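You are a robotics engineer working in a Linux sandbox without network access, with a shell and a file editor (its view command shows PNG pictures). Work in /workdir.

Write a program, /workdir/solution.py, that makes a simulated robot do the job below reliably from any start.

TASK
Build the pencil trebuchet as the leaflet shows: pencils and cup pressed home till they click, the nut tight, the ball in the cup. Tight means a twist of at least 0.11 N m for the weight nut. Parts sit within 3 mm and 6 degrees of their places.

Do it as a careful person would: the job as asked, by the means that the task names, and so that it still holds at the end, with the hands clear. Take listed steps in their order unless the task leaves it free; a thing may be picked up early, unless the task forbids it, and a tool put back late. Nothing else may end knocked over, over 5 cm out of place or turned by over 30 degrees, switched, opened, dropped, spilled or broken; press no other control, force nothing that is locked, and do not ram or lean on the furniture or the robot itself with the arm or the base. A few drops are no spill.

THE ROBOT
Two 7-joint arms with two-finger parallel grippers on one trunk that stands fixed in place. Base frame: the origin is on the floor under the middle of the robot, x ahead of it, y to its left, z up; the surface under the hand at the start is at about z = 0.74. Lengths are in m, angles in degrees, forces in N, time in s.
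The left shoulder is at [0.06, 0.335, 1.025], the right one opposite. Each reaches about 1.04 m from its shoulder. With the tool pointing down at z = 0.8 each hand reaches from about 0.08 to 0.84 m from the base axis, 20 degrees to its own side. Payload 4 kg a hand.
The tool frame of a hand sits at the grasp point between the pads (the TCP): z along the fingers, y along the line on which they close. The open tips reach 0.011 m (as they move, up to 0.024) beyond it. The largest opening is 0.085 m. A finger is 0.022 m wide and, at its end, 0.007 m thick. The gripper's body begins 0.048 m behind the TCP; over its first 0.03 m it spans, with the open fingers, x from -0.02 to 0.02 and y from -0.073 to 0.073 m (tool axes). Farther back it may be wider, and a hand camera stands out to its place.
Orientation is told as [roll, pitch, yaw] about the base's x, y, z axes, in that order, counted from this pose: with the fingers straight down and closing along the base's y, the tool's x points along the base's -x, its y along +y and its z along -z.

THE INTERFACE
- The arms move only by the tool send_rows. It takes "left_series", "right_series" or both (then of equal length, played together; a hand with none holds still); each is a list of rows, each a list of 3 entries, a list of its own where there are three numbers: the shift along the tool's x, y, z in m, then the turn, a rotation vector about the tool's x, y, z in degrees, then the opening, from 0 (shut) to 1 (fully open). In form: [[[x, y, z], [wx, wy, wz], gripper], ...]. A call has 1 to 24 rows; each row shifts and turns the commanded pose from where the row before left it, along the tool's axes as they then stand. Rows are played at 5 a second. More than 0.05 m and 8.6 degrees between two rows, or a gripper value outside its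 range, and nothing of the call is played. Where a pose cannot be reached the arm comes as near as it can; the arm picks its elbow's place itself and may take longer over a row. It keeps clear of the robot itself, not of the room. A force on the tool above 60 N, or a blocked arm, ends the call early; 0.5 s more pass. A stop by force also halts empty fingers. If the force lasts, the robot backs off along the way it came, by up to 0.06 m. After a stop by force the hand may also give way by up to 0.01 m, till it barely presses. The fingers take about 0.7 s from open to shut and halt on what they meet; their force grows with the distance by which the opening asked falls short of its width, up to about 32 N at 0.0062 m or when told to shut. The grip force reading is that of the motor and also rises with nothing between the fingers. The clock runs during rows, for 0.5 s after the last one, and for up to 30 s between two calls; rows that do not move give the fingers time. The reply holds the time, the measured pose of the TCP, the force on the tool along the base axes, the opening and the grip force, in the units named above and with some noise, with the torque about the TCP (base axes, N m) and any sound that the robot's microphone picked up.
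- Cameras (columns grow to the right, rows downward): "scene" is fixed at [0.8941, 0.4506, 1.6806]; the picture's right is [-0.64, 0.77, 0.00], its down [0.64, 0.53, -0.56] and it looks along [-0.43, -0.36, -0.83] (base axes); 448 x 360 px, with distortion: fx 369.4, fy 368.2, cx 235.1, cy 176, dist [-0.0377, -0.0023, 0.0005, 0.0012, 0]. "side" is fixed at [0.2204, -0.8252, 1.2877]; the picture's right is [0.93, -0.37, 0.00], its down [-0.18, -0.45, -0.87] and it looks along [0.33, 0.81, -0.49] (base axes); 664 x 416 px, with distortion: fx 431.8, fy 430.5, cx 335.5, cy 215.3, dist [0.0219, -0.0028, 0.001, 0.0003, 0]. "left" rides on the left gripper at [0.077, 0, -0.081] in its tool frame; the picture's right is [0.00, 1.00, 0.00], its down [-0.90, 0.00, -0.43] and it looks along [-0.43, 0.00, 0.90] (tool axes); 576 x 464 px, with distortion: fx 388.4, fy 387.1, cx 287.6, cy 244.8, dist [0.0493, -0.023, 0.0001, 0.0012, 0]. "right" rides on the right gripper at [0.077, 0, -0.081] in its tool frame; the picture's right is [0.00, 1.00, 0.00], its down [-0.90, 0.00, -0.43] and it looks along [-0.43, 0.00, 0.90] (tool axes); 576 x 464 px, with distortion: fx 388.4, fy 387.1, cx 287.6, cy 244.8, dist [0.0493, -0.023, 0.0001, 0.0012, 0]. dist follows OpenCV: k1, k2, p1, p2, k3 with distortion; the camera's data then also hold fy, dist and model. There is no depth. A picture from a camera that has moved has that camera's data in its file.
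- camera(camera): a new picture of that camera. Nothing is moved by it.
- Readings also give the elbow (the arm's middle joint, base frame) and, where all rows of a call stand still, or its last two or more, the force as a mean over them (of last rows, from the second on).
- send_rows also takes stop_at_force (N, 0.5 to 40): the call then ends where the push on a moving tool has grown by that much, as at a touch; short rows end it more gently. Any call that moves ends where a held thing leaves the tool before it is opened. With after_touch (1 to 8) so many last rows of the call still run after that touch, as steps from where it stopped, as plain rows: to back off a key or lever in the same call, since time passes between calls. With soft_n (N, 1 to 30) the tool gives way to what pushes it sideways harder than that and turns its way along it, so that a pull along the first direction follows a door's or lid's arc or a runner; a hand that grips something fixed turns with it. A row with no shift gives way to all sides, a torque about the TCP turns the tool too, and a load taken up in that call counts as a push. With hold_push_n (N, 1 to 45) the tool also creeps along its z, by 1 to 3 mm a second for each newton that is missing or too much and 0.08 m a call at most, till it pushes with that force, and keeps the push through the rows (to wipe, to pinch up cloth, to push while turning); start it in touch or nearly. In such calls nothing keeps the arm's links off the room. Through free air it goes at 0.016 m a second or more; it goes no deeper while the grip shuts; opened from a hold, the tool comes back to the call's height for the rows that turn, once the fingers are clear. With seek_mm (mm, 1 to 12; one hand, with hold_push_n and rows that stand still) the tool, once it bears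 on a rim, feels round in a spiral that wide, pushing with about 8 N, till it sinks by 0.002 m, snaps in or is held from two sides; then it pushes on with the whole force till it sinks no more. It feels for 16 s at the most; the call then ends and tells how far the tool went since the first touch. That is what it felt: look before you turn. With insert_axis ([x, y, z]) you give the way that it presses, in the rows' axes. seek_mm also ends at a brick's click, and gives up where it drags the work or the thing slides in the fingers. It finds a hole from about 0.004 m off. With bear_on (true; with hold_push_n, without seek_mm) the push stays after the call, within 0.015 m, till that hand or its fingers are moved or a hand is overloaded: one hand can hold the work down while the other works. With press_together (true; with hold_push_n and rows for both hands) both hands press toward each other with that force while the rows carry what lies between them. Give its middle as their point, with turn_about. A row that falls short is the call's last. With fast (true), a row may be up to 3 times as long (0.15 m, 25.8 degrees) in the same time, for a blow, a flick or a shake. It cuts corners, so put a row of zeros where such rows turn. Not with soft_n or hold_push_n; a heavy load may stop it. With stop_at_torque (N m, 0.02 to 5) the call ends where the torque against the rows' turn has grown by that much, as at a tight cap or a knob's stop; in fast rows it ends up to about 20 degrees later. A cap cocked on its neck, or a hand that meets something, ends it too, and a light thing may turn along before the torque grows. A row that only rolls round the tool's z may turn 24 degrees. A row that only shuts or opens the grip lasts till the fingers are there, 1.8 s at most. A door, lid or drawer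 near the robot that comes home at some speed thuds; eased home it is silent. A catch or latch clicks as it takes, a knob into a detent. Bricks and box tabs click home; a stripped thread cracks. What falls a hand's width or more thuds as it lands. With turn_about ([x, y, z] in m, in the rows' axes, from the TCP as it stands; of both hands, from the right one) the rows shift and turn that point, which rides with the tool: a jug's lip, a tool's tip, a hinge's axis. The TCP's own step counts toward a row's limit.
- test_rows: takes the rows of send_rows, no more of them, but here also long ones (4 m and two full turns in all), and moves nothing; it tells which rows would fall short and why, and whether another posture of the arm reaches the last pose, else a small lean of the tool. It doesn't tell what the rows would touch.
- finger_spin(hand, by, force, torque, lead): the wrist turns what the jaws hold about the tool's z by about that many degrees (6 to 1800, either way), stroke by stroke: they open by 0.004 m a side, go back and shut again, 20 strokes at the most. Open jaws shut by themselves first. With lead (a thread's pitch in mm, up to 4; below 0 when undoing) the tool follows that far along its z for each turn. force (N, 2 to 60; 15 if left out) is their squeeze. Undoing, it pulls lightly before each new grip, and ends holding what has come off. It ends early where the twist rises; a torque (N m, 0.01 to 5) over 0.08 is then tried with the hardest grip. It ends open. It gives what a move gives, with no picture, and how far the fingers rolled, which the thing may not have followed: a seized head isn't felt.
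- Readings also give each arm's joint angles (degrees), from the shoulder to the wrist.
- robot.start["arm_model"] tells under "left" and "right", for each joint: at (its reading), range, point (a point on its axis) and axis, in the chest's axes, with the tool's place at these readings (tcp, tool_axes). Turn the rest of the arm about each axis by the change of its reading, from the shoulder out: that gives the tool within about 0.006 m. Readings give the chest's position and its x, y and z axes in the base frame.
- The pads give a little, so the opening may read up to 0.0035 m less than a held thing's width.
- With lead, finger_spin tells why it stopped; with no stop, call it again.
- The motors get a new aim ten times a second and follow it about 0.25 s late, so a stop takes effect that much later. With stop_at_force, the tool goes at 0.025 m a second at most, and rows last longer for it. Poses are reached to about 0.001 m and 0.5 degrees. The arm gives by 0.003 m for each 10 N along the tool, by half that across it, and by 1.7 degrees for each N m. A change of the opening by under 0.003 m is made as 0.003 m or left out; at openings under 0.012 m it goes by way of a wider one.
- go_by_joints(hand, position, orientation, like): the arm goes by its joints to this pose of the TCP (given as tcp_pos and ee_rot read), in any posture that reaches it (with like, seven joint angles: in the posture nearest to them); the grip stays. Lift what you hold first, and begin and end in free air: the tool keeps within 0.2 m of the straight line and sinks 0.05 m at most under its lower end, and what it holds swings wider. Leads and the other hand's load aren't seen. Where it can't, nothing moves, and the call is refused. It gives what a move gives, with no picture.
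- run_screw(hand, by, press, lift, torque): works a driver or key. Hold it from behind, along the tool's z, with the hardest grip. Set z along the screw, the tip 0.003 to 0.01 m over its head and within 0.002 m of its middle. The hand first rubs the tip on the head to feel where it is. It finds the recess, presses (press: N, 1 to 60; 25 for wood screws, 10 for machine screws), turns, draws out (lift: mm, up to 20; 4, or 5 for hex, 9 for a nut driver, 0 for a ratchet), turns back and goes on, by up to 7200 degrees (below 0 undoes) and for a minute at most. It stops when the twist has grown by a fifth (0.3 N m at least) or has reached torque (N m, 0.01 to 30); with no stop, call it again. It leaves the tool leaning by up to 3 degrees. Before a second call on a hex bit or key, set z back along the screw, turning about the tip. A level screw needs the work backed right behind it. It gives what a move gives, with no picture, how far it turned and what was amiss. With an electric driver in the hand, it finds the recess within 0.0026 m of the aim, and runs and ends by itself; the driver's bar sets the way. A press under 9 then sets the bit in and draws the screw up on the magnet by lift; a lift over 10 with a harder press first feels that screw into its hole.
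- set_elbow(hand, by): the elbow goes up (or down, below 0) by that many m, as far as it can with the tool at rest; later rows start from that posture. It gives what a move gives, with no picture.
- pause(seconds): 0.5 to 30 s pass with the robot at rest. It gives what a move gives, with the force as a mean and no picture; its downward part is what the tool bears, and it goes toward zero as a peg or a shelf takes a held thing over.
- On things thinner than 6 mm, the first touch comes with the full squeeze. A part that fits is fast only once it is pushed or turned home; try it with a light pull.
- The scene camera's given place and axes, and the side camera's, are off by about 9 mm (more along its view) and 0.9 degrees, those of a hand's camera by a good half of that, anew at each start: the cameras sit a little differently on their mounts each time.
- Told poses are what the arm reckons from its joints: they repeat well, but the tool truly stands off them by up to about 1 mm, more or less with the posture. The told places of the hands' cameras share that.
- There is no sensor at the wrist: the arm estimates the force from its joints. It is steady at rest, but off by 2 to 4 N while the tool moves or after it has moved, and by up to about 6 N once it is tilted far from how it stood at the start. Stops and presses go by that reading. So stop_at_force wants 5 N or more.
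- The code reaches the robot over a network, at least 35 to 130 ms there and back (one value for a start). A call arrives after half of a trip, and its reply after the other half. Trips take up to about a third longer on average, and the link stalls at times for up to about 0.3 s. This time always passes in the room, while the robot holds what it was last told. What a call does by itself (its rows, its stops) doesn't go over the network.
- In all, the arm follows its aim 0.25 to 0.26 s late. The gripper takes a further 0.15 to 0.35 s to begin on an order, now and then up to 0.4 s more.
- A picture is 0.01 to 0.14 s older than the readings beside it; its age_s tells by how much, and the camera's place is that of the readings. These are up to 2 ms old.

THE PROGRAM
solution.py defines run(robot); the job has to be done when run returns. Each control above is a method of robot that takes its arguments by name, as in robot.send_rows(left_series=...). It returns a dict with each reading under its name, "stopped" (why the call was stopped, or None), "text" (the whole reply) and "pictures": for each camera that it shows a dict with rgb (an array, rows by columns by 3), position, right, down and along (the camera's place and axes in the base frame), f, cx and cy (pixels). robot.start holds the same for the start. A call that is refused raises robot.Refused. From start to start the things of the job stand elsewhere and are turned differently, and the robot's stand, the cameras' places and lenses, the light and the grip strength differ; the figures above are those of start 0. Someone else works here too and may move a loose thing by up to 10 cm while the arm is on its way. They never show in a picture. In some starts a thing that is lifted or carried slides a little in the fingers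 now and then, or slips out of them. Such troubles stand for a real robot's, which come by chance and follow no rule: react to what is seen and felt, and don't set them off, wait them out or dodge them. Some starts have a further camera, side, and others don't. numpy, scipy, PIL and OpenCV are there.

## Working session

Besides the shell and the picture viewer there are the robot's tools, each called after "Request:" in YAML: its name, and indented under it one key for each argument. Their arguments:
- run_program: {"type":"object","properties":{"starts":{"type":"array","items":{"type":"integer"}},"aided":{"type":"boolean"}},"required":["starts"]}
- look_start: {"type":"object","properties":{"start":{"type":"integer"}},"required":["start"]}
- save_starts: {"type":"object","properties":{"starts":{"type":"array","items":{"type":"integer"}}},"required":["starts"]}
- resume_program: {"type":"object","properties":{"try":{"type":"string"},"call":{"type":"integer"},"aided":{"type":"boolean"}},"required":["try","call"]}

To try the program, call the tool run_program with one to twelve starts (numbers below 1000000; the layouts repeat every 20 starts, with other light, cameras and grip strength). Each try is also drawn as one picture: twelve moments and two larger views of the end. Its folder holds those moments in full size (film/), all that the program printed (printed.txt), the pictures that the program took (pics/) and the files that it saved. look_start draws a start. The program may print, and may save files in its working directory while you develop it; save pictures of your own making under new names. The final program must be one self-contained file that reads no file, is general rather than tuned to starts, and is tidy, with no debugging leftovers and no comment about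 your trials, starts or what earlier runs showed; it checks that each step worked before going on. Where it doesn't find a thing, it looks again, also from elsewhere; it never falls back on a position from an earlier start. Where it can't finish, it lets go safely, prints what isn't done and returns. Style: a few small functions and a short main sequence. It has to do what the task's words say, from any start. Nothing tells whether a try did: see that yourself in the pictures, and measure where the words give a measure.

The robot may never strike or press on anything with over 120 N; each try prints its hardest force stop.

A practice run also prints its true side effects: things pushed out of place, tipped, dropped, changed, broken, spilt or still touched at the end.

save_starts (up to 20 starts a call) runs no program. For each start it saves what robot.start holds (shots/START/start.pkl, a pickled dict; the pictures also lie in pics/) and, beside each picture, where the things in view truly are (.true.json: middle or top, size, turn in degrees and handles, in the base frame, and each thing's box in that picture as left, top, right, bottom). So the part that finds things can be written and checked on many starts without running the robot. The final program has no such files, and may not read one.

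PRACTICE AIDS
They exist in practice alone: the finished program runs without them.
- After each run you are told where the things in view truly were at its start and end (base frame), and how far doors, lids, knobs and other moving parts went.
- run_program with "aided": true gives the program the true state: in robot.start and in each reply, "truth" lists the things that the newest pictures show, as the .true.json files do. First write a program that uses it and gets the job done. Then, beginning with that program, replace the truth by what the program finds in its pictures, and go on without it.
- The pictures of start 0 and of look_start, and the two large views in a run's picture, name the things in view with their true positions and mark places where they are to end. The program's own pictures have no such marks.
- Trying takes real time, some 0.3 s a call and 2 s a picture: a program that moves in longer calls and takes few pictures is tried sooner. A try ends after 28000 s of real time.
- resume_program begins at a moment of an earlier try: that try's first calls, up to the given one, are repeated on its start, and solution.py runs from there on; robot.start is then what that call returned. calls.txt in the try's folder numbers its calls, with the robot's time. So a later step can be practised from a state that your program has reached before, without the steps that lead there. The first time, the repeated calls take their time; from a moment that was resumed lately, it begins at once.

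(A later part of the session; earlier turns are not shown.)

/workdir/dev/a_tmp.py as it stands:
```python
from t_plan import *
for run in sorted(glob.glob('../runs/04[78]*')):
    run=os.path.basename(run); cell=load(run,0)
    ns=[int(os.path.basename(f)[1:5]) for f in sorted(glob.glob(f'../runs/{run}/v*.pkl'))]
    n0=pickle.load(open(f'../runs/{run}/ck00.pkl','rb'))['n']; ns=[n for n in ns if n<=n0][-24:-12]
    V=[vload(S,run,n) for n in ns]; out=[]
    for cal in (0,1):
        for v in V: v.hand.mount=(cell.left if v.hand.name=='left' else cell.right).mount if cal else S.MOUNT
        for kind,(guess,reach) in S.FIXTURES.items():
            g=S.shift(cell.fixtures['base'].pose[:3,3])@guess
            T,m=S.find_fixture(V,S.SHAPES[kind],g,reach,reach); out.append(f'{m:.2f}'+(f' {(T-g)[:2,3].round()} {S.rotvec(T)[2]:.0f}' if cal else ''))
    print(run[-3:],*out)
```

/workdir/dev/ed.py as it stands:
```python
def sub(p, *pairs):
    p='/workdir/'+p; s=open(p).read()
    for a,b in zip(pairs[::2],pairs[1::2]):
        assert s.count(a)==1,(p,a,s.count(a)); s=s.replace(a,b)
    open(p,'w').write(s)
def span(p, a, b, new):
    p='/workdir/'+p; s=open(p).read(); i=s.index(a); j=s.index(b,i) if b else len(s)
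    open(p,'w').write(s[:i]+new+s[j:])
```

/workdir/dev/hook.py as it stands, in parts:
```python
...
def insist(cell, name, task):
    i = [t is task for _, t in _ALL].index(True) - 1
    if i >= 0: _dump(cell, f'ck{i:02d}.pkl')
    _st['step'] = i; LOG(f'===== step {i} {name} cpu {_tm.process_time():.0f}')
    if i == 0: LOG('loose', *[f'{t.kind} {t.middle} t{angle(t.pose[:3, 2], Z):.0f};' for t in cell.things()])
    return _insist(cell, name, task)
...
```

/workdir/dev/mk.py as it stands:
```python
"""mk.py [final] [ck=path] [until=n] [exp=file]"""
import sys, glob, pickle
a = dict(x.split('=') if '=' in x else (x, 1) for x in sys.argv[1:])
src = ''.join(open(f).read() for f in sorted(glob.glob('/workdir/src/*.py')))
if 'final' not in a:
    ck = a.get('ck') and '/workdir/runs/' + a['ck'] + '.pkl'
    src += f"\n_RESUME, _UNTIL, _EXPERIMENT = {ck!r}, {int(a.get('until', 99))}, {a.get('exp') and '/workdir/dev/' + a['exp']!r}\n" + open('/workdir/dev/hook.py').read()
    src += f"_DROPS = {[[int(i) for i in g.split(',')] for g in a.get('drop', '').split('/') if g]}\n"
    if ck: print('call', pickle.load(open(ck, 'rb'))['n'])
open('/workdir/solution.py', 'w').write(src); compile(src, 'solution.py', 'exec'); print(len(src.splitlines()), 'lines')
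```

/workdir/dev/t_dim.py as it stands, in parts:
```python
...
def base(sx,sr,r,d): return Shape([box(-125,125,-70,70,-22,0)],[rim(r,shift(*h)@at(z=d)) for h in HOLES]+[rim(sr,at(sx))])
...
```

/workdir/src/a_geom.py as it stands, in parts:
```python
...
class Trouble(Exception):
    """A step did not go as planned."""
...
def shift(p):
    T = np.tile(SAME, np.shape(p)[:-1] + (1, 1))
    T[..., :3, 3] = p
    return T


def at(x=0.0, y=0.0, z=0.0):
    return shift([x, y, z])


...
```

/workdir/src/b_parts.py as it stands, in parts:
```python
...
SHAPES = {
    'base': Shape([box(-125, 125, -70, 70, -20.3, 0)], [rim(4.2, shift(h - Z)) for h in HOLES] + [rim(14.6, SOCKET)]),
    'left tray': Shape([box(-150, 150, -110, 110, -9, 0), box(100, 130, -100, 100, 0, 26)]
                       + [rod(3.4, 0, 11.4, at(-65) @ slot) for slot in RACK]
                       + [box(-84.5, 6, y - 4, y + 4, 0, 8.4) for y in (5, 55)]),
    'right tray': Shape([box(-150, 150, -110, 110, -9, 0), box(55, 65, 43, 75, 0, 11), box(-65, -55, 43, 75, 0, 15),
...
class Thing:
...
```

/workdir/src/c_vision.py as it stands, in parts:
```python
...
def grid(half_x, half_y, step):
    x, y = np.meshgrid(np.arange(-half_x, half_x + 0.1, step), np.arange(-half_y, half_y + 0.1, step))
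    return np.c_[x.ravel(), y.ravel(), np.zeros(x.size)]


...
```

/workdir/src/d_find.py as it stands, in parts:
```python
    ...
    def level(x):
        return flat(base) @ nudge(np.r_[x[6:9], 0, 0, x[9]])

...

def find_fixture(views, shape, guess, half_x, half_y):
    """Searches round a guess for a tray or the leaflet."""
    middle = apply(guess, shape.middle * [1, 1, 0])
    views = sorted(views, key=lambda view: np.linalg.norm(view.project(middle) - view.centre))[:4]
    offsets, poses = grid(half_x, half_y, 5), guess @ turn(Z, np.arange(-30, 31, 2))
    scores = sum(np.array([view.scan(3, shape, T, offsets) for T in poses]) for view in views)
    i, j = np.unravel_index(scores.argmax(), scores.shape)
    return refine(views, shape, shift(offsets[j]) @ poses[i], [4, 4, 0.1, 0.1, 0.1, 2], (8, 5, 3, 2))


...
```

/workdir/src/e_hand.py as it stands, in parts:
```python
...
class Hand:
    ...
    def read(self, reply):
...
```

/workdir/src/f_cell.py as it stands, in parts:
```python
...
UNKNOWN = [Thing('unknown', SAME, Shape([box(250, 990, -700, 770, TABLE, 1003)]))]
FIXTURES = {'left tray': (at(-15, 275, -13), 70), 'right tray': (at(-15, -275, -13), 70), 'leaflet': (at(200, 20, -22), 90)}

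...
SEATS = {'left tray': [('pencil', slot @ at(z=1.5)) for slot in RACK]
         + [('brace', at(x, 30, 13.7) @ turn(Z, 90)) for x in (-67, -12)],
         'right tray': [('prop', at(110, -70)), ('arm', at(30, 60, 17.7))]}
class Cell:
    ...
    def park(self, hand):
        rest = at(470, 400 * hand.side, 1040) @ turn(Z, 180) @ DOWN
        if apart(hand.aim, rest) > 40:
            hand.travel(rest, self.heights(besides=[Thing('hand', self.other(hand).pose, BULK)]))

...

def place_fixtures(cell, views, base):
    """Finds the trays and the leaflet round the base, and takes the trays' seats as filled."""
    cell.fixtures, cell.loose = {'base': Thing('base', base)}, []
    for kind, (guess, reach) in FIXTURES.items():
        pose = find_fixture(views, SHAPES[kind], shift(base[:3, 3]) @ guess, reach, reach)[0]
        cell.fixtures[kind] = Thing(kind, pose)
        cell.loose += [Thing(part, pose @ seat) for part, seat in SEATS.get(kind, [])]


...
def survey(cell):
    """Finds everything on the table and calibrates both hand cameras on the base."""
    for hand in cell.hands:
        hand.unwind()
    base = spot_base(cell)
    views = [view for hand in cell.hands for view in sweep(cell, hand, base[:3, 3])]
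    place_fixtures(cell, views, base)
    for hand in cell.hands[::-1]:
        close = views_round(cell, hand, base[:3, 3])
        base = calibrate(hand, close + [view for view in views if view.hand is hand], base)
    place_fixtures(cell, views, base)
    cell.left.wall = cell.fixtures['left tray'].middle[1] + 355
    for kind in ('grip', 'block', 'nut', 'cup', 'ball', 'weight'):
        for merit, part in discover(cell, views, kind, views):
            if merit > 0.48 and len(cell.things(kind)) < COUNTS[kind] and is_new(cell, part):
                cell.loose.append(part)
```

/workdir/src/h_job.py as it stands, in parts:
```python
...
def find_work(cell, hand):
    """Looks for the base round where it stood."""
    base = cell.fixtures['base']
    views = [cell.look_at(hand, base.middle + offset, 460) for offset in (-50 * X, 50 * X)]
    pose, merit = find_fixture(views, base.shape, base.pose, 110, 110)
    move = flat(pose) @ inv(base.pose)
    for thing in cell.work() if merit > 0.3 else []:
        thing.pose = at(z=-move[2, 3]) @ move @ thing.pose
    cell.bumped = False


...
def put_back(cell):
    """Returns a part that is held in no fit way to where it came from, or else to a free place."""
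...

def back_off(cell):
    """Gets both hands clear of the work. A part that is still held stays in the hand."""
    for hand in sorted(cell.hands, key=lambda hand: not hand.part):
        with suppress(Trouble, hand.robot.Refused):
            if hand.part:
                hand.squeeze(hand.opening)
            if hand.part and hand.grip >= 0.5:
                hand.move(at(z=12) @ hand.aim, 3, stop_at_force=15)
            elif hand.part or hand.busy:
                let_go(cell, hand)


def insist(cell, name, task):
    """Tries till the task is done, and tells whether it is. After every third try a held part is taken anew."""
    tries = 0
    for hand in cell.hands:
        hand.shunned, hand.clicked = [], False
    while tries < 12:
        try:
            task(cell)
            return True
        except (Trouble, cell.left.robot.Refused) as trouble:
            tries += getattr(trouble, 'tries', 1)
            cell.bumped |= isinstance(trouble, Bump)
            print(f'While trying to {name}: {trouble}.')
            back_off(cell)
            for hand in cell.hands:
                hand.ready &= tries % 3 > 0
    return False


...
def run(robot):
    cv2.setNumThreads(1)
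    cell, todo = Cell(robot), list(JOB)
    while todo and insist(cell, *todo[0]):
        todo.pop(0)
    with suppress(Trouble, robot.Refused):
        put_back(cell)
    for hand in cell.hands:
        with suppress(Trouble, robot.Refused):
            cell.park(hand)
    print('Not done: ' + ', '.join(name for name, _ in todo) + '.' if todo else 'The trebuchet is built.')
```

```bash
cd /workdir/dev; cat > a_tmp2.py <<'E'
from ed import *
sub('src/f_cell.py','''    """Finds the trays and the leaflet round the base, and takes the trays' seats as filled."""
    cell.fixtures, cell.loose = {'base': Thing('base', base)}, []
    for kind, (guess, reach) in FIXTURES.items():
        pose = find_fixture(views, SHAPES[kind], shift(base[:3, 3]) @ guess, reach, reach)[0]
        cell.fixtures[kind] = Thing(kind, pose)
        cell.loose += [Thing(part, pose @ seat) for part, seat in SEATS.get(kind, [])]
''','''    """Finds the trays and the leaflet round the base, and takes the trays' seats as filled. Tells whether all fit well."""
    cell.fixtures, cell.loose, good = {'base': Thing('base', base)}, [], True
    for kind, (guess, reach) in FIXTURES.items():
        pose, merit = find_fixture(views, SHAPES[kind], shift(base[:3, 3]) @ guess, reach)
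        cell.fixtures[kind], good = Thing(kind, pose), good and merit > 0.4
        cell.loose += [Thing(part, pose @ seat) for part, seat in SEATS.get(kind, [])]
    return good
''','''    place_fixtures(cell, views, base)
    cell.left.wall''','''    if not place_fixtures(cell, views, base):
        raise Trouble('a tray or the leaflet is not to be seen')
    cell.left.wall''',"(at(-15, 275, -13), 70), 'right tray': (at(-15, -275, -13), 70), 'leaflet': (at(200, 20, -22), 90)}",
"(at(-25, 275, -13), 90), 'right tray': (at(-25, -280, -13), 90), 'leaflet': (at(215, -15, -22), 100)}")
sub('src/c_vision.py','def find_fixture(views, shape, guess, half_x, half_y):','def find_fixture(views, shape, guess, reach):','grid(half_x, half_y, 5), guess','grid(reach, reach, 5), guess',
'"""Searches round a guess for a tray or the leaflet."""','"""Searches round a guess for a large thing that stands level."""')
sub('src/h_job.py','base.pose, 110, 110)','base.pose, 110)','except (Trouble, cell.left.robot.Refused) as trouble:','except Exception as trouble:',
'''    with suppress(Trouble, robot.Refused):
        put_back(cell)
    for hand in cell.hands:
        with suppress(Trouble, robot.Refused):
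            cell.park(hand)
''','''    if not insist(cell, 'clear the hands', clear_hands):
        todo.append(('clear the hands', clear_hands))
''','''def back_off(cell):''','''def clear_hands(cell):
    """Puts down whatever is still held and parks both hands."""
    for hand in cell.hands:
        hand.ready = False
    put_back(cell)
    for hand in cell.hands:
        cell.park(hand)


def back_off(cell):''')
sub('dev/hook.py','''    i = [t is task for _, t in _ALL].index(True) - 1
''','''    i = ([t is task for _, t in _ALL] + [True]).index(True) - 1
''')
E
python3 a_tmp2.py; sed -i 's/g,reach,reach)/g,reach)/; s/for cal in (0,1)/for cal in (1,)/; s#runs/04\[78\]\*#runs/04[0-6]*#' a_tmp.py; sed -i 's/^    run=os.path.basename(run); cell=load(run,0)/    if not os.path.exists(run+"\/ck00.pkl") or not glob.glob(run+"\/v000*"): continue\n    run=os.path.basename(run); cell=load(run,0)/' a_tmp.py; sed -i "s/out.append(f'{m:.2f}'+.*/out.append(f'{m:.2f}\/{S.apart(T,cell.fixtures[kind].pose):.0f}')/; s/print(run\[-3:\],\*out)/print(run[-3:],*out,end=' | ')/" a_tmp.py; python3 a_tmp.py
```

```text
Traceback (most recent call last):
  File "/workdir/dev/a_tmp2.py", line 20, in <module>
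    sub('src/c_vision.py','def find_fixture(views, shape, guess, half_x, half_y):','def find_fixture(views, shape, guess, reach):','grid(half_x, half_y, 5), guess','grid(reach, reach, 5), guess',
    ~~~^^^^^^^^^^^^^^^^^^^^^^^^^^^^^^^^^^^^^^^^^^^^^^^^^^^^^^^^^^^^^^^^^^^^^^^^^^^^^^^^^^^^^^^^^^^^^^^^^^^^^^^^^^^^^^^^^^^^^^^^^^^^^^^^^^^^^^^^^^^^^^^^^^^^^^^^^^^^^^^^^^^^^^^^^^^^^^^^^^^^^^^^^^^^
  File "/workdir/dev/ed.py", line 4, in sub
    assert s.count(a)==1,(p,a,s.count(a)); s=s.replace(a,b)
           ^^^^^^^^^^^^^
AssertionError: ('/workdir/src/c_vision.py', 'def find_fixture(views, shape, guess, half_x, half_y):', 0)
Traceback (most recent call last):
  File "/workdir/dev/a_tmp.py", line 12, in <module>
    T,m=S.find_fixture(V,S.SHAPES[kind],g,reach); out.append(f'{m:.2f}/{S.apart(T,cell.fixtures[kind].pose):.0f}')
        ~~~~~~~~~~~~~~^^^^^^^^^^^^^^^^^^^^^^^^^^
TypeError: find_fixture() missing 1 required positional argument: 'half_y'
```

```bash
cd /workdir/dev; python3 - <<'E'
s=open('a_tmp2.py').read()
s='from ed import *\n'+s[s.index("sub('src/c_vision.py'"):].replace('src/c_vision.py','src/d_find.py')
exec(s)
E
python3 a_tmp.py
```

```text
t80 0.74/1 0.70/0 0.68/1 | t84 0.70/1 0.63/1 0.71/0 | t86 0.73/1 0.66/1 0.82/1 | t87 0.73/1 0.68/1 0.69/0 | t88 0.70/1 0.64/2 0.79/0 | t89 0.75/1 0.66/1 0.86/0 | 002 0.66/1 0.57/2 0.82/1 | 009 0.76/0 0.67/1 0.95/0 | 015 0.76/1 0.67/1 0.84/0 | 016 0.75/1 0.65/1 0.85/0 | 002 0.66/0 0.59/0 0.83/0 | 009 0.77/0 0.70/0 0.93/0 | 013 0.75/0 0.71/0 0.82/0 | 015 0.75/0 0.70/0 0.91/0 | 019 0.75/0 0.70/0 0.81/0 | 006 0.73/0 0.64/0 0.86/0 | 012 0.72/0 0.62/0 0.82/0 | 033 0.76/0 0.66/0 0.84/0 | 035 0.74/0 0.69/0 0.74/0 | 036 0.76/0 0.72/0 0.79/0 | 039 0.77/0 0.66/0 0.92/0 | 022 0.70/0 0.66/0 0.73/0 | 026 0.76/0 0.62/0 0.92/0 | 029 0.76/0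 0.67/0 0.92/0 | 055 0.74/0 0.68/0 0.75/0 | 056 0.75/0 0.74/0 0.81/0 | 059 0.75/0 0.66/0 0.91/0 | 004 0.72/0 0.64/0 0.76/0 | 007 0.68/0 0.68/0 0.90/0 | 011 0.73/0 0.62/0 0.84/0 | 026 0.71/0 0.64/0 0.92/0 | 029 0.76/0 0.72/0 0.92/0 | 056 0.71/0 0.70/0 0.83/0 | 
```

```bash
cd /workdir/dev; python3 - <<'E'
from ed import *
sub('src/f_cell.py','''    """Finds everything on the table and calibrates both hand cameras on the base."""
''','''    """Finds everything on the table and calibrates both hand cameras on the base."""
    cell.fixtures, cell.loose = {}, []
''')
E
python3 mk.py
```

```text
1671 lines
```

Request:
run_program:
  starts: [117,118,2203,3304,4405,5506,6607,7708,8809,9910,10011,11112]

```text
start 117: the program ran to its end; ended at 1634 s after 944 calls; force stops 0; side effects: none; picture: runs/049_start117/film.png
truly, at the start (base frame, m): trebuchet base middle [0.415, 0.022, 0.751], turned -90.0 degrees; pencil grip middle [0.255, 0.225, 0.766], turned -103.0 degrees; pencil grip middle [0.243, 0.156, 0.757], turned -38.0 degrees; pencil grip middle [0.517, 0.021, 0.757], turned 74.0 degrees; pencil grip middle [0.451, 0.407, 0.766], turned 54.0 degrees; cross brace middle [0.388, 0.328, 0.762], turned 0.0 degrees; bearing block middle [0.297, 0.079, 0.759], turned -126.0 degrees; cross brace middle [0.333, 0.328, 0.762], turned 0.0 degrees; bearing block middle [0.541, 0.107, 0.759], turned -92.0 degrees; red prop middle [0.51, -0.323, 0.835], turned -90.0 degrees; throwing arm middle [0.396, -0.193, 0.79], turned 0.0 degrees; steel weight middle [0.297, -0.092, 0.744], turned -120.0 degrees; steel weight middle [0.624, -0.347, 0.744], turned 50.0 degrees; steel weight middle [0.331, -0.442, 0.744], turned -105.0 degrees; cork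 ball middle [0.437, -0.33, 0.76], turned 89.0 degrees; green pencil middle [0.515, 0.376, 0.838], turned -90.0 degrees
truly, at the end (base frame, m): trebuchet base middle [0.415, 0.022, 0.751], turned -90.0 degrees; pencil grip middle [0.457, -0.001, 0.779], turned -160.0 degrees; pencil grip middle [0.457, 0.047, 0.779], turned -94.0 degrees; pencil grip middle [0.374, -0.002, 0.779], turned 82.0 degrees; pencil grip middle [0.373, 0.047, 0.779], turned 29.0 degrees; cross brace middle [0.415, -0.002, 0.801], turned 90.0 degrees; bearing block middle [0.373, 0.023, 0.923], turned -90.0 degrees; cross brace middle [0.416, 0.046, 0.801], turned 90.0 degrees; bearing block middle [0.458, 0.023, 0.923], turned -90.0 degrees; red prop middle [0.416, -0.048, 0.841], turned -61.0 degrees; throwing arm middle [0.415, 0.057, 0.955], turned -90.0 degrees; steel weight middle [0.415, -0.047, 0.946], turned -99.0 degrees; steel weight middle [0.415, -0.047, 0.955], turned 81.0 degrees; steel weight middle [0.415, -0.047, 0.964], turned -20.0 degrees; cork ball middle [0.414, 0.17, 0.955], turned 172.0 degrees; green pencil middle [0.457, -0.002, 0.834], turned -135.0 degrees
The trebuchet is built.
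step 21 calls 944 t 1633.6 cpu 110

start 118: the program ran to its end; ended at 1961 s after 1200 calls; force stops 0; side effects: none; picture: runs/049_start118/film.png
truly, at the start (base frame, m): trebuchet base middle [0.522, -0.011, 0.751], turned -89.0 degrees; pencil grip middle [0.528, 0.343, 0.766], turned -179.0 degrees; pencil grip middle [0.425, 0.005, 0.757], turned 170.0 degrees; pencil grip middle [0.623, -0.01, 0.757], turned -9.0 degrees; pencil grip middle [0.352, 0.239, 0.766], turned 154.0 degrees; cross brace middle [0.488, 0.278, 0.762], turned 0.0 degrees; bearing block middle [0.641, 0.423, 0.759], turned 166.0 degrees; cross brace middle [0.433, 0.278, 0.762], turned 0.0 degrees; bearing block middle [0.378, 0.357, 0.768], turned 127.0 degrees; red prop middle [0.618, -0.36, 0.835], turned -85.0 degrees; throwing arm middle [0.494, -0.24, 0.79], turned 5.0 degrees; steel weight middle [0.674, -0.387, 0.749], turned 96.0 degrees; steel weight middle [0.489, -0.413, 0.753], turned 96.0 degrees; steel weight middle [0.632, -0.167, 0.75], turned -67.0 degrees; cork ball middle [0.343, -0.473, 0.751], turned -118.0 degrees; green pencil middle [0.615, 0.326, 0.838], turned -90.0 degrees
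truly, at the end (base frame, m): trebuchet base middle [0.522, -0.011, 0.751], turned -89.0 degrees; pencil grip middle [0.48, 0.012, 0.779], turned 96.0 degrees; pencil grip middle [0.481, -0.036, 0.779], turned 166.0 degrees; pencil grip middle [0.565, -0.035, 0.779], turned -27.0 degrees; pencil grip middle [0.564, 0.013, 0.779], turned 137.0 degrees; cross brace middle [0.522, 0.013, 0.801], turned 91.0 degrees; bearing block middle [0.564, -0.01, 0.923], turned 92.0 degrees; cross brace middle [0.523, -0.035, 0.801], turned 91.0 degrees; bearing block middle [0.48, -0.012, 0.923], turned -89.0 degrees; red prop middle [0.524, -0.081, 0.841], turned -60.0 degrees; throwing arm middle [0.522, 0.023, 0.955], turned -89.0 degrees; steel weight middle [0.524, -0.08, 0.946], turned 123.0 degrees; steel weight middle [0.525, -0.08, 0.955], turned 162.0 degrees; steel weight middle [0.524, -0.08, 0.964], turned -81.0 degrees; cork ball middle [0.521, 0.14, 0.955], turned 54.0 degrees; green pencil middle [0.565, -0.034, 0.834], turned -119.0 degrees
While trying to fit the grip: the fingers met something on their way in.
While trying to fit the grip: the fingers met something on their way in.
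While trying to fit the brace: a part slipped in the fingers.
While trying to fit the block: a part slipped in the fingers.
While trying to fit the weight: a part slipped in the fingers.
The trebuchet is built.
step 21 calls 1200 t 1961.0 cpu 153

start 2203: the program ran to its end; ended at 1737 s after 1030 calls; force stops 0; side effects: none; picture: runs/049_start2203/film.png
truly, at the start (base frame, m): trebuchet base middle [0.565, -0.028, 0.751], turned -90.0 degrees; pencil grip middle [0.534, 0.344, 0.766], turned 19.0 degrees; pencil grip middle [0.698, 0.305, 0.748], turned -92.0 degrees; pencil grip middle [0.42, 0.403, 0.757], turned -165.0 degrees; pencil grip middle [0.418, 0.136, 0.766], turned -5.0 degrees; cross brace middle [0.516, 0.264, 0.762], turned 3.0 degrees; bearing block middle [0.796, 0.284, 0.759], turned -123.0 degrees; cross brace middle [0.461, 0.261, 0.762], turned 3.0 degrees; bearing block middle [0.437, 0.068, 0.759], turned -165.0 degrees; red prop middle [0.66, -0.373, 0.835], turned -90.0 degrees; throwing arm middle [0.546, -0.243, 0.79], turned 0.0 degrees; steel weight middle [0.741, -0.345, 0.744], turned 180.0 degrees; steel weight middle [0.425, -0.055, 0.744], turned -177.0 degrees; steel weight middle [0.587, -0.294, 0.753], turned -179.0 degrees; cork ball middle [0.792, -0.43, 0.751], turned -144.0 degrees; green pencil middle [0.64, 0.319, 0.838], turned -87.0 degrees
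truly, at the end (base frame, m): trebuchet base middle [0.565, -0.028, 0.751], turned -90.0 degrees; pencil grip middle [0.523, -0.003, 0.779], turned -44.0 degrees; pencil grip middle [0.607, -0.052, 0.779], turned 93.0 degrees; pencil grip middle [0.523, -0.052, 0.779], turned 175.0 degrees; pencil grip middle [0.607, -0.004, 0.779], turned 30.0 degrees; cross brace middle [0.566, -0.004, 0.801], turned 90.0 degrees; bearing block middle [0.524, -0.028, 0.923], turned -89.0 degrees; cross brace middle [0.565, -0.052, 0.801], turned 90.0 degrees; bearing block middle [0.607, -0.027, 0.923], turned 91.0 degrees; red prop middle [0.566, -0.098, 0.841], turned -61.0 degrees; throwing arm middle [0.566, 0.007, 0.955], turned -89.0 degrees; steel weight middle [0.567, -0.097, 0.955], turned -159.0 degrees; steel weight middle [0.567, -0.097, 0.946], turned 168.0 degrees; steel weight middle [0.567, -0.097, 0.964], turned -164.0 degrees; cork ball middle [0.564, 0.122, 0.955], turned -98.0 degrees; green pencil middle [0.607, -0.052, 0.834], turned -135.0 degrees
While trying to fit the nut: a part slipped in the fingers.
The trebuchet is built.
step 21 calls 1030 t 1736.7 cpu 133

start 3304: the program ran to its end; ended at 1707 s after 980 calls; force stops 0; side effects: none; picture: runs/049_start3304/film.png
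truly, at the start (base frame, m): trebuchet base middle [0.415, 0.072, 0.751], turned -90.0 degrees; pencil grip middle [0.263, 0.361, 0.766], turned -115.0 degrees; pencil grip middle [0.247, 0.44, 0.766], turned 102.0 degrees; pencil grip middle [0.255, 0.055, 0.757], turned -110.0 degrees; pencil grip middle [0.652, 0.439, 0.757], turned 163.0 degrees; cross brace middle [0.369, 0.377, 0.762], turned 2.0 degrees; bearing block middle [0.234, 0.218, 0.766], turned 82.0 degrees; cross brace middle [0.314, 0.375, 0.762], turned 2.0 degrees; bearing block middle [0.31, 0.158, 0.759], turned -75.0 degrees; red prop middle [0.51, -0.273, 0.835], turned -90.0 degrees; throwing arm middle [0.396, -0.143, 0.79], turned 0.0 degrees; steel weight middle [0.482, -0.1, 0.753], turned 41.0 degrees; steel weight middle [0.444, -0.237, 0.753], turned 76.0 degrees; steel weight middle [0.391, -0.382, 0.744], turned -37.0 degrees; cork ball middle [0.217, -0.017, 0.751], turned -154.0 degrees; green pencil middle [0.494, 0.431, 0.838], turned -88.0 degrees
truly, at the end (base frame, m): trebuchet base middle [0.415, 0.072, 0.751], turned -90.0 degrees; pencil grip middle [0.457, 0.048, 0.779], turned -155.0 degrees; pencil grip middle [0.373, 0.049, 0.779], turned 38.0 degrees; pencil grip middle [0.458, 0.096, 0.779], turned -104.0 degrees; pencil grip middle [0.374, 0.096, 0.779], turned 125.0 degrees; cross brace middle [0.415, 0.049, 0.801], turned 90.0 degrees; bearing block middle [0.373, 0.072, 0.923], turned 90.0 degrees; cross brace middle [0.416, 0.096, 0.801], turned 90.0 degrees; bearing block middle [0.457, 0.072, 0.923], turned -90.0 degrees; red prop middle [0.416, 0.002, 0.841], turned -61.0 degrees; throwing arm middle [0.416, 0.107, 0.956], turned -90.0 degrees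; steel weight middle [0.417, 0.002, 0.955], turned 45.0 degrees; steel weight middle [0.416, 0.002, 0.964], turned 102.0 degrees; steel weight middle [0.417, 0.002, 0.946], turned 13.0 degrees; cork ball middle [0.416, 0.224, 0.955], turned -108.0 degrees; green pencil middle [0.457, 0.048, 0.834], turned -135.0 degrees
The trebuchet is built.
step 21 calls 980 t 1706.7 cpu 110

start 4405: the program ran to its end; ended at 1653 s after 945 calls; force stops 0; side effects: none; picture: runs/049_start4405/film.png
truly, at the start (base frame, m): trebuchet base middle [0.419, 0.064, 0.751], turned -92.0 degrees; pencil grip middle [0.59, 0.306, 0.757], turned 148.0 degrees; pencil grip middle [0.495, 0.22, 0.757], turned 152.0 degrees; pencil grip middle [0.262, 0.18, 0.757], turned -9.0 degrees; pencil grip middle [0.556, 0.031, 0.757], turned -131.0 degrees; cross brace middle [0.388, 0.378, 0.762], turned 0.0 degrees; bearing block middle [0.292, 0.107, 0.759], turned -106.0 degrees; cross brace middle [0.333, 0.378, 0.762], turned 0.0 degrees; bearing block middle [0.281, -0.042, 0.759], turned 8.0 degrees; red prop middle [0.51, -0.273, 0.835], turned -90.0 degrees; throwing arm middle [0.396, -0.143, 0.79], turned 0.0 degrees; steel weight middle [0.309, -0.104, 0.753], turned -13.0 degrees; steel weight middle [0.662, -0.226, 0.744], turned 93.0 degrees; steel weight middle [0.488, -0.221, 0.753], turned -31.0 degrees; cork ball middle [0.403, -0.403, 0.751], turned -169.0 degrees; green pencil middle [0.515, 0.426, 0.838], turned -90.0 degrees
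truly, at the end (base frame, m): trebuchet base middle [0.419, 0.064, 0.751], turned -92.0 degrees; pencil grip middle [0.462, 0.087, 0.779], turned 168.0 degrees; pencil grip middle [0.378, 0.09, 0.779], turned 134.0 degrees; pencil grip middle [0.46, 0.039, 0.779], turned -43.0 degrees; pencil grip middle [0.376, 0.041, 0.779], turned -117.0 degrees; cross brace middle [0.418, 0.04, 0.801], turned 87.0 degrees; bearing block middle [0.378, 0.066, 0.923], turned -92.0 degrees; cross brace middle [0.421, 0.089, 0.801], turned 88.0 degrees; bearing block middle [0.461, 0.064, 0.923], turned 88.0 degrees; red prop middle [0.417, -0.006, 0.841], turned -64.0 degrees; throwing arm middle [0.42, 0.099, 0.955], turned -92.0 degrees; steel weight middle [0.417, -0.005, 0.946], turned 11.0 degrees; steel weight middle [0.418, -0.004, 0.955], turned 127.0 degrees; steel weight middle [0.418, -0.005, 0.964], turned -13.0 degrees; cork ball middle [0.424, 0.215, 0.955], turned -81.0 degrees; green pencil middle [0.46, 0.039, 0.834], turned -137.0 degrees
The trebuchet is built.
step 21 calls 945 t 1652.6 cpu 108

start 5506: the program ran to its end; ended at 2146 s after 1401 calls; force stops 0; side effects: none; picture: runs/049_start5506/film.png
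truly, at the start (base frame, m): trebuchet base middle [0.572, 0.071, 0.751], turned -84.0 degrees; pencil grip middle [0.426, 0.371, 0.766], turned 61.0 degrees; pencil grip middle [0.723, 0.395, 0.757], turned 112.0 degrees; pencil grip middle [0.58, 0.488, 0.748], turned -14.0 degrees; pencil grip middle [0.444, 0.003, 0.757], turned -48.0 degrees; cross brace middle [0.524, 0.384, 0.762], turned -1.0 degrees; bearing block middle [0.421, 0.06, 0.759], turned 2.0 degrees; cross brace middle [0.469, 0.385, 0.762], turned -1.0 degrees; bearing block middle [0.456, 0.157, 0.759], turned 85.0 degrees; red prop middle [0.66, -0.273, 0.835], turned -90.0 degrees; throwing arm middle [0.546, -0.143, 0.79], turned 0.0 degrees; steel weight middle [0.519, -0.112, 0.753], turned 109.0 degrees; steel weight middle [0.8, -0.268, 0.744], turned 80.0 degrees; steel weight middle [0.59, -0.296, 0.753], turned 25.0 degrees; cork ball middle [0.368, -0.155, 0.751], turned -123.0 degrees; green pencil middle [0.651, 0.431, 0.838], turned -91.0 degrees
truly, at the end (base frame, m): trebuchet base middle [0.572, 0.071, 0.751], turned -84.0 degrees; pencil grip middle [0.612, 0.099, 0.779], turned 3.0 degrees; pencil grip middle [0.533, 0.042, 0.779], turned 42.0 degrees; pencil grip middle [0.616, 0.051, 0.779], turned 147.0 degrees; pencil grip middle [0.528, 0.091, 0.779], turned -23.0 degrees; cross brace middle [0.57, 0.095, 0.801], turned 96.0 degrees; bearing block middle [0.53, 0.066, 0.923], turned -84.0 degrees; cross brace middle [0.574, 0.046, 0.801], turned 96.0 degrees; bearing block middle [0.615, 0.075, 0.923], turned 96.0 degrees; red prop middle [0.58, 0.002, 0.841], turned -71.0 degrees; throwing arm middle [0.569, 0.105, 0.956], turned -84.0 degrees; steel weight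 middle [0.581, 0.001, 0.955], turned 113.0 degrees; steel weight middle [0.58, 0.001, 0.964], turned 109.0 degrees; steel weight middle [0.581, 0.001, 0.946], turned 59.0 degrees; cork ball middle [0.368, -0.155, 0.751], turned -123.0 degrees; green pencil middle [0.617, 0.051, 0.834], turned -129.0 degrees
While trying to fit the cup: the nut was not felt.
While trying to fit the cup: the cup did not click.
While trying to fit the cup: a cup is not to be found.
While trying to fit the cup: a cup is not to be found.
While trying to fit the cup: a cup is not to be found.
_pickle.PicklingError: Can't pickle <class '<run_path>.Thing'>: import of module '<run_path>' failed
step 18 calls 1401 t 2145.8 cpu 175

start 6607: the program ran to its end; ended at 1585 s after 913 calls; force stops 0; side effects: none; picture: runs/049_start6607/film.png
truly, at the start (base frame, m): trebuchet base middle [0.565, 0.022, 0.751], turned -90.0 degrees; pencil grip middle [0.723, 0.118, 0.757], turned -47.0 degrees; pencil grip middle [0.679, 0.079, 0.757], turned -142.0 degrees; pencil grip middle [0.629, 0.34, 0.766], turned -153.0 degrees; pencil grip middle [0.692, 0.234, 0.766], turned 13.0 degrees; cross brace middle [0.538, 0.328, 0.762], turned 0.0 degrees; bearing block middle [0.408, 0.283, 0.768], turned 119.0 degrees; cross brace middle [0.483, 0.328, 0.762], turned 0.0 degrees; bearing block middle [0.527, 0.459, 0.759], turned -55.0 degrees; red prop middle [0.66, -0.323, 0.835], turned -90.0 degrees; throwing arm middle [0.546, -0.193, 0.79], turned 0.0 degrees; steel weight middle [0.702, -0.022, 0.744], turned 65.0 degrees; steel weight middle [0.406, -0.443, 0.744], turned -133.0 degrees; steel weight middle [0.405, -0.019, 0.744], turned -78.0 degrees; cork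 ball middle [0.586, -0.33, 0.76], turned -130.0 degrees; green pencil middle [0.665, 0.376, 0.838], turned -90.0 degrees
truly, at the end (base frame, m): trebuchet base middle [0.566, 0.023, 0.751], turned -90.0 degrees; pencil grip middle [0.608, -0.001, 0.779], turned -42.0 degrees; pencil grip middle [0.608, 0.047, 0.779], turned -128.0 degrees; pencil grip middle [0.523, 0.046, 0.779], turned 171.0 degrees; pencil grip middle [0.524, -0.002, 0.779], turned 26.0 degrees; cross brace middle [0.566, 0.047, 0.801], turned 91.0 degrees; bearing block middle [0.523, 0.022, 0.923], turned 90.0 degrees; cross brace middle [0.566, -0.002, 0.801], turned 90.0 degrees; bearing block middle [0.608, 0.023, 0.923], turned -89.0 degrees; red prop middle [0.567, -0.047, 0.841], turned -60.0 degrees; throwing arm middle [0.567, 0.057, 0.956], turned -89.0 degrees; steel weight middle [0.569, -0.048, 0.955], turned 76.0 degrees; steel weight middle [0.569, -0.048, 0.964], turned -79.0 degrees; steel weight middle [0.569, -0.047, 0.946], turned -96.0 degrees; cork ball middle [0.566, 0.172, 0.955], turned -69.0 degrees; green pencil middle [0.608, -0.001, 0.834], turned -120.0 degrees
The trebuchet is built.
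step 21 calls 913 t 1584.5 cpu 110

start 7708: the program ran to its end; ended at 1777 s after 1058 calls; force stops 0; side effects: none; picture: runs/049_start7708/film.png
truly, at the start (base frame, m): trebuchet base middle [0.515, -0.021, 0.751], turned -87.0 degrees; pencil grip middle [0.545, 0.292, 0.766], turned 14.0 degrees; pencil grip middle [0.41, 0.101, 0.757], turned -106.0 degrees; pencil grip middle [0.641, -0.098, 0.757], turned -149.0 degrees; pencil grip middle [0.396, -0.079, 0.757], turned -51.0 degrees; cross brace middle [0.488, 0.278, 0.762], turned 0.0 degrees; bearing block middle [0.778, 0.213, 0.759], turned 3.0 degrees; cross brace middle [0.433, 0.278, 0.762], turned 0.0 degrees; bearing block middle [0.349, 0.058, 0.759], turned -87.0 degrees; red prop middle [0.61, -0.373, 0.835], turned -90.0 degrees; throwing arm middle [0.496, -0.243, 0.79], turned 0.0 degrees; steel weight middle [0.681, -0.17, 0.744], turned -91.0 degrees; steel weight middle [0.655, -0.239, 0.752], turned -120.0 degrees; steel weight middle [0.763, -0.318, 0.744], turned 33.0 degrees; cork ball middle [0.388, -0.141, 0.751], turned 124.0 degrees; green pencil middle [0.615, 0.326, 0.838], turned -90.0 degrees
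truly, at the end (base frame, m): trebuchet base middle [0.515, -0.022, 0.751], turned -87.0 degrees; pencil grip middle [0.556, 0.005, 0.779], turned -33.0 degrees; pencil grip middle [0.475, -0.047, 0.779], turned -148.0 degrees; pencil grip middle [0.471, 0.0, 0.779], turned -101.0 degrees; pencil grip middle [0.559, -0.043, 0.779], turned -47.0 degrees; cross brace middle [0.516, -0.046, 0.801], turned 93.0 degrees; bearing block middle [0.473, -0.024, 0.923], turned 93.0 degrees; cross brace middle [0.513, 0.003, 0.801], turned 93.0 degrees; bearing block middle [0.557, -0.019, 0.923], turned -87.0 degrees; red prop middle [0.519, -0.091, 0.841], turned -60.0 degrees; throwing arm middle [0.513, 0.012, 0.955], turned -87.0 degrees; steel weight middle [0.518, -0.092, 0.946], turned -50.0 degrees; steel weight middle [0.518, -0.092, 0.964], turned -107.0 degrees; steel weight middle [0.518, -0.092, 0.955], turned 62.0 degrees; cork ball middle [0.505, 0.126, 0.955], turned 156.0 degrees; green pencil middle [0.558, -0.043, 0.834], turned -131.0 degrees
While trying to fit the brace: a part slipped in the fingers.
While trying to fit the weight: the fingers missed the weight.
The trebuchet is built.
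step 21 calls 1058 t 1776.7 cpu 119

start 8809: the program ran to its end; ended at 1648 s after 974 calls; force stops 0; side effects: none; picture: runs/049_start8809/film.png
truly, at the start (base frame, m): trebuchet base middle [0.42, -0.067, 0.751], turned -89.0 degrees; pencil grip middle [0.274, 0.193, 0.766], turned 147.0 degrees; pencil grip middle [0.58, 0.206, 0.757], turned -86.0 degrees; pencil grip middle [0.558, 0.058, 0.757], turned 117.0 degrees; pencil grip middle [0.355, 0.354, 0.757], turned 4.0 degrees; cross brace middle [0.388, 0.228, 0.762], turned 0.0 degrees; bearing block middle [0.528, 0.336, 0.759], turned -174.0 degrees; cross brace middle [0.333, 0.228, 0.762], turned 0.0 degrees; bearing block middle [0.254, -0.151, 0.759], turned 99.0 degrees; red prop middle [0.5, -0.418, 0.835], turned -93.0 degrees; throwing arm middle [0.393, -0.282, 0.79], turned -3.0 degrees; steel weight middle [0.57, -0.129, 0.744], turned 8.0 degrees; steel weight middle [0.304, -0.285, 0.753], turned 87.0 degrees; steel weight middle [0.519, -0.534, 0.744], turned 16.0 degrees; cork ball middle [0.445, -0.372, 0.76], turned 7.0 degrees; green pencil middle [0.515, 0.276, 0.838], turned -90.0 degrees
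truly, at the end (base frame, m): trebuchet base middle [0.42, -0.067, 0.751], turned -89.0 degrees; pencil grip middle [0.462, -0.09, 0.779], turned 93.0 degrees; pencil grip middle [0.461, -0.043, 0.779], turned -83.0 degrees; pencil grip middle [0.377, -0.044, 0.779], turned 126.0 degrees; pencil grip middle [0.379, -0.092, 0.779], turned -26.0 degrees; cross brace middle [0.42, -0.091, 0.801], turned 92.0 degrees; bearing block middle [0.462, -0.066, 0.923], turned 92.0 degrees; cross brace middle [0.42, -0.043, 0.801], turned 91.0 degrees; bearing block middle [0.378, -0.068, 0.923], turned 92.0 degrees; red prop middle [0.422, -0.137, 0.841], turned -60.0 degrees; throwing arm middle [0.419, -0.033, 0.955], turned -88.0 degrees; steel weight middle [0.422, -0.137, 0.946], turned 22.0 degrees; steel weight middle [0.422, -0.137, 0.964], turned 112.0 degrees; steel weight middle [0.422, -0.136, 0.955], turned 64.0 degrees; cork ball middle [0.413, 0.082, 0.955], turned 55.0 degrees; green pencil middle [0.462, -0.09, 0.834], turned -134.0 degrees
While trying to fit the nut: the fingers missed the nut.
The trebuchet is built.
step 21 calls 974 t 1648.4 cpu 116

start 9910: the program ran to its end; ended at 1735 s after 993 calls; force stops 0; side effects: none; picture: runs/049_start9910/film.png
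truly, at the start (base frame, m): trebuchet base middle [0.565, 0.122, 0.751], turned -90.0 degrees; pencil grip middle [0.484, 0.55, 0.757], turned 131.0 degrees; pencil grip middle [0.512, 0.306, 0.766], turned 127.0 degrees; pencil grip middle [0.657, 0.586, 0.757], turned -137.0 degrees; pencil grip middle [0.729, 0.528, 0.757], turned -165.0 degrees; cross brace middle [0.538, 0.428, 0.762], turned 0.0 degrees; bearing block middle [0.59, 0.261, 0.76], turned 1.0 degrees; cross brace middle [0.483, 0.428, 0.762], turned 0.0 degrees; bearing block middle [0.39, 0.102, 0.759], turned 129.0 degrees; red prop middle [0.652, -0.229, 0.835], turned -92.0 degrees; throwing arm middle [0.543, -0.095, 0.79], turned -2.0 degrees; steel weight middle [0.51, -0.145, 0.753], turned 101.0 degrees; steel weight middle [0.684, -0.119, 0.753], turned 87.0 degrees; steel weight middle [0.795, -0.258, 0.744], turned -140.0 degrees; cork ball middle [0.737, -0.243, 0.751], turned -137.0 degrees; green pencil middle [0.665, 0.476, 0.838], turned -90.0 degrees
truly, at the end (base frame, m): trebuchet base middle [0.565, 0.122, 0.751], turned -90.0 degrees; pencil grip middle [0.607, 0.146, 0.779], turned 55.0 degrees; pencil grip middle [0.523, 0.146, 0.779], turned 142.0 degrees; pencil grip middle [0.524, 0.098, 0.779], turned 172.0 degrees; pencil grip middle [0.607, 0.098, 0.779], turned 167.0 degrees; cross brace middle [0.565, 0.146, 0.801], turned 90.0 degrees; bearing block middle [0.607, 0.123, 0.923], turned -90.0 degrees; cross brace middle [0.565, 0.099, 0.801], turned 90.0 degrees; bearing block middle [0.523, 0.123, 0.923], turned 90.0 degrees; red prop middle [0.565, 0.053, 0.841], turned -61.0 degrees; throwing arm middle [0.565, 0.157, 0.955], turned -90.0 degrees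; steel weight middle [0.564, 0.054, 0.946], turned 109.0 degrees; steel weight middle [0.564, 0.053, 0.955], turned 113.0 degrees; steel weight middle [0.564, 0.054, 0.964], turned -111.0 degrees; cork ball middle [0.564, 0.27, 0.955], turned -105.0 degrees; green pencil middle [0.607, 0.098, 0.834], turned -120.0 degrees
The trebuchet is built.
step 21 calls 993 t 1735.0 cpu 115

start 10011: the program ran to its end; ended at 1652 s after 977 calls; force stops 0; side effects: none; picture: runs/049_start10011/film.png
truly, at the start (base frame, m): trebuchet base middle [0.53, -0.007, 0.751], turned -89.0 degrees; pencil grip middle [0.59, 0.148, 0.766], turned -9.0 degrees; pencil grip middle [0.403, 0.007, 0.757], turned 6.0 degrees; pencil grip middle [0.675, 0.169, 0.748], turned -99.0 degrees; pencil grip middle [0.644, 0.244, 0.766], turned 22.0 degrees; cross brace middle [0.488, 0.278, 0.762], turned 0.0 degrees; bearing block middle [0.397, 0.061, 0.759], turned -4.0 degrees; cross brace middle [0.433, 0.278, 0.762], turned 0.0 degrees; bearing block middle [0.377, -0.091, 0.759], turned 120.0 degrees; red prop middle [0.598, -0.382, 0.835], turned -90.0 degrees; throwing arm middle [0.484, -0.252, 0.79], turned 0.0 degrees; steel weight middle [0.434, -0.213, 0.753], turned 44.0 degrees; steel weight middle [0.745, -0.428, 0.744], turned 54.0 degrees; steel weight middle [0.369, -0.245, 0.753], turned 27.0 degrees; cork ball middle [0.483, -0.471, 0.751], turned 142.0 degrees; green pencil middle [0.615, 0.326, 0.838], turned -90.0 degrees
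truly, at the end (base frame, m): trebuchet base middle [0.53, -0.007, 0.751], turned -89.0 degrees; pencil grip middle [0.489, -0.032, 0.779], turned -12.0 degrees; pencil grip middle [0.487, 0.016, 0.779], turned -2.0 degrees; pencil grip middle [0.572, -0.03, 0.779], turned 113.0 degrees; pencil grip middle [0.571, 0.019, 0.779], turned -58.0 degrees; cross brace middle [0.531, -0.031, 0.801], turned 91.0 degrees; bearing block middle [0.488, -0.007, 0.923], turned -88.0 degrees; cross brace middle [0.53, 0.017, 0.801], turned 91.0 degrees; bearing block middle [0.573, -0.005, 0.923], turned 92.0 degrees; red prop middle [0.532, -0.077, 0.841], turned -61.0 degrees; throwing arm middle [0.53, 0.028, 0.955], turned -88.0 degrees; steel weight middle [0.533, -0.075, 0.946], turned 56.0 degrees; steel weight middle [0.533, -0.075, 0.955], turned 92.0 degrees; steel weight middle [0.532, -0.075, 0.964], turned 32.0 degrees; cork ball middle [0.529, 0.143, 0.955], turned 84.0 degrees; green pencil middle [0.573, -0.029, 0.834], turned -119.0 degrees
The trebuchet is built.
step 21 calls 977 t 1651.7 cpu 117

start 11112: the program ran to its end; ended at 1938 s after 1206 calls; force stops 0; side effects: none; picture: runs/049_start11112/film.png
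truly, at the start (base frame, m): trebuchet base middle [0.501, -0.065, 0.751], turned -85.0 degrees; pencil grip middle [0.583, 0.235, 0.766], turned 178.0 degrees; pencil grip middle [0.339, 0.055, 0.757], turned -145.0 degrees; pencil grip middle [0.468, 0.339, 0.757], turned 58.0 degrees; pencil grip middle [0.785, 0.167, 0.757], turned -166.0 degrees; cross brace middle [0.488, 0.228, 0.762], turned 0.0 degrees; bearing block middle [0.532, 0.374, 0.759], turned 124.0 degrees; cross brace middle [0.433, 0.228, 0.762], turned 0.0 degrees; bearing block middle [0.345, -0.021, 0.759], turned 112.0 degrees; red prop middle [0.615, -0.423, 0.835], turned -92.0 degrees; throwing arm middle [0.505, -0.29, 0.79], turned -2.0 degrees; steel weight middle [0.654, -0.3, 0.753], turned 179.0 degrees; steel weight middle [0.627, -0.237, 0.751], turned 139.0 degrees; steel weight middle [0.347, -0.107, 0.744], turned 65.0 degrees; cork ball middle [0.32, -0.464, 0.751], turned -57.0 degrees; green pencil middle [0.615, 0.276, 0.838], turned -90.0 degrees
truly, at the end (base frame, m): trebuchet base middle [0.501, -0.065, 0.751], turned -85.0 degrees; pencil grip middle [0.457, -0.045, 0.779], turned 135.0 degrees; pencil grip middle [0.542, -0.037, 0.779], turned -103.0 degrees; pencil grip middle [0.462, -0.093, 0.779], turned 13.0 degrees; pencil grip middle [0.546, -0.085, 0.779], turned 160.0 degrees; cross brace middle [0.504, -0.089, 0.801], turned 95.0 degrees; bearing block middle [0.459, -0.069, 0.923], turned 96.0 degrees; cross brace middle [0.499, -0.041, 0.801], turned 95.0 degrees; bearing block middle [0.544, -0.061, 0.922], turned 95.0 degrees; red prop middle [0.508, -0.135, 0.841], turned -55.0 degrees; throwing arm middle [0.499, -0.031, 0.955], turned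 -84.0 degrees; steel weight middle [0.509, -0.134, 0.946], turned -155.0 degrees; steel weight middle [0.509, -0.134, 0.955], turned 124.0 degrees; steel weight middle [0.509, -0.134, 0.964], turned 54.0 degrees; cork ball middle [0.488, 0.083, 0.955], turned 83.0 degrees; green pencil middle [0.462, -0.093, 0.834], turned -129.0 degrees
While trying to fit the pencil: the pencil did not go in.
While trying to fit the pencil: the pencil did not go in.
While trying to fit the pencil: the pencil did not go in.
While trying to fit the pencil: the pencil did not go in.
While trying to fit the pencil: the pencil did not click.
The trebuchet is built.
step 21 calls 1206 t 1938.3 cpu 171
```

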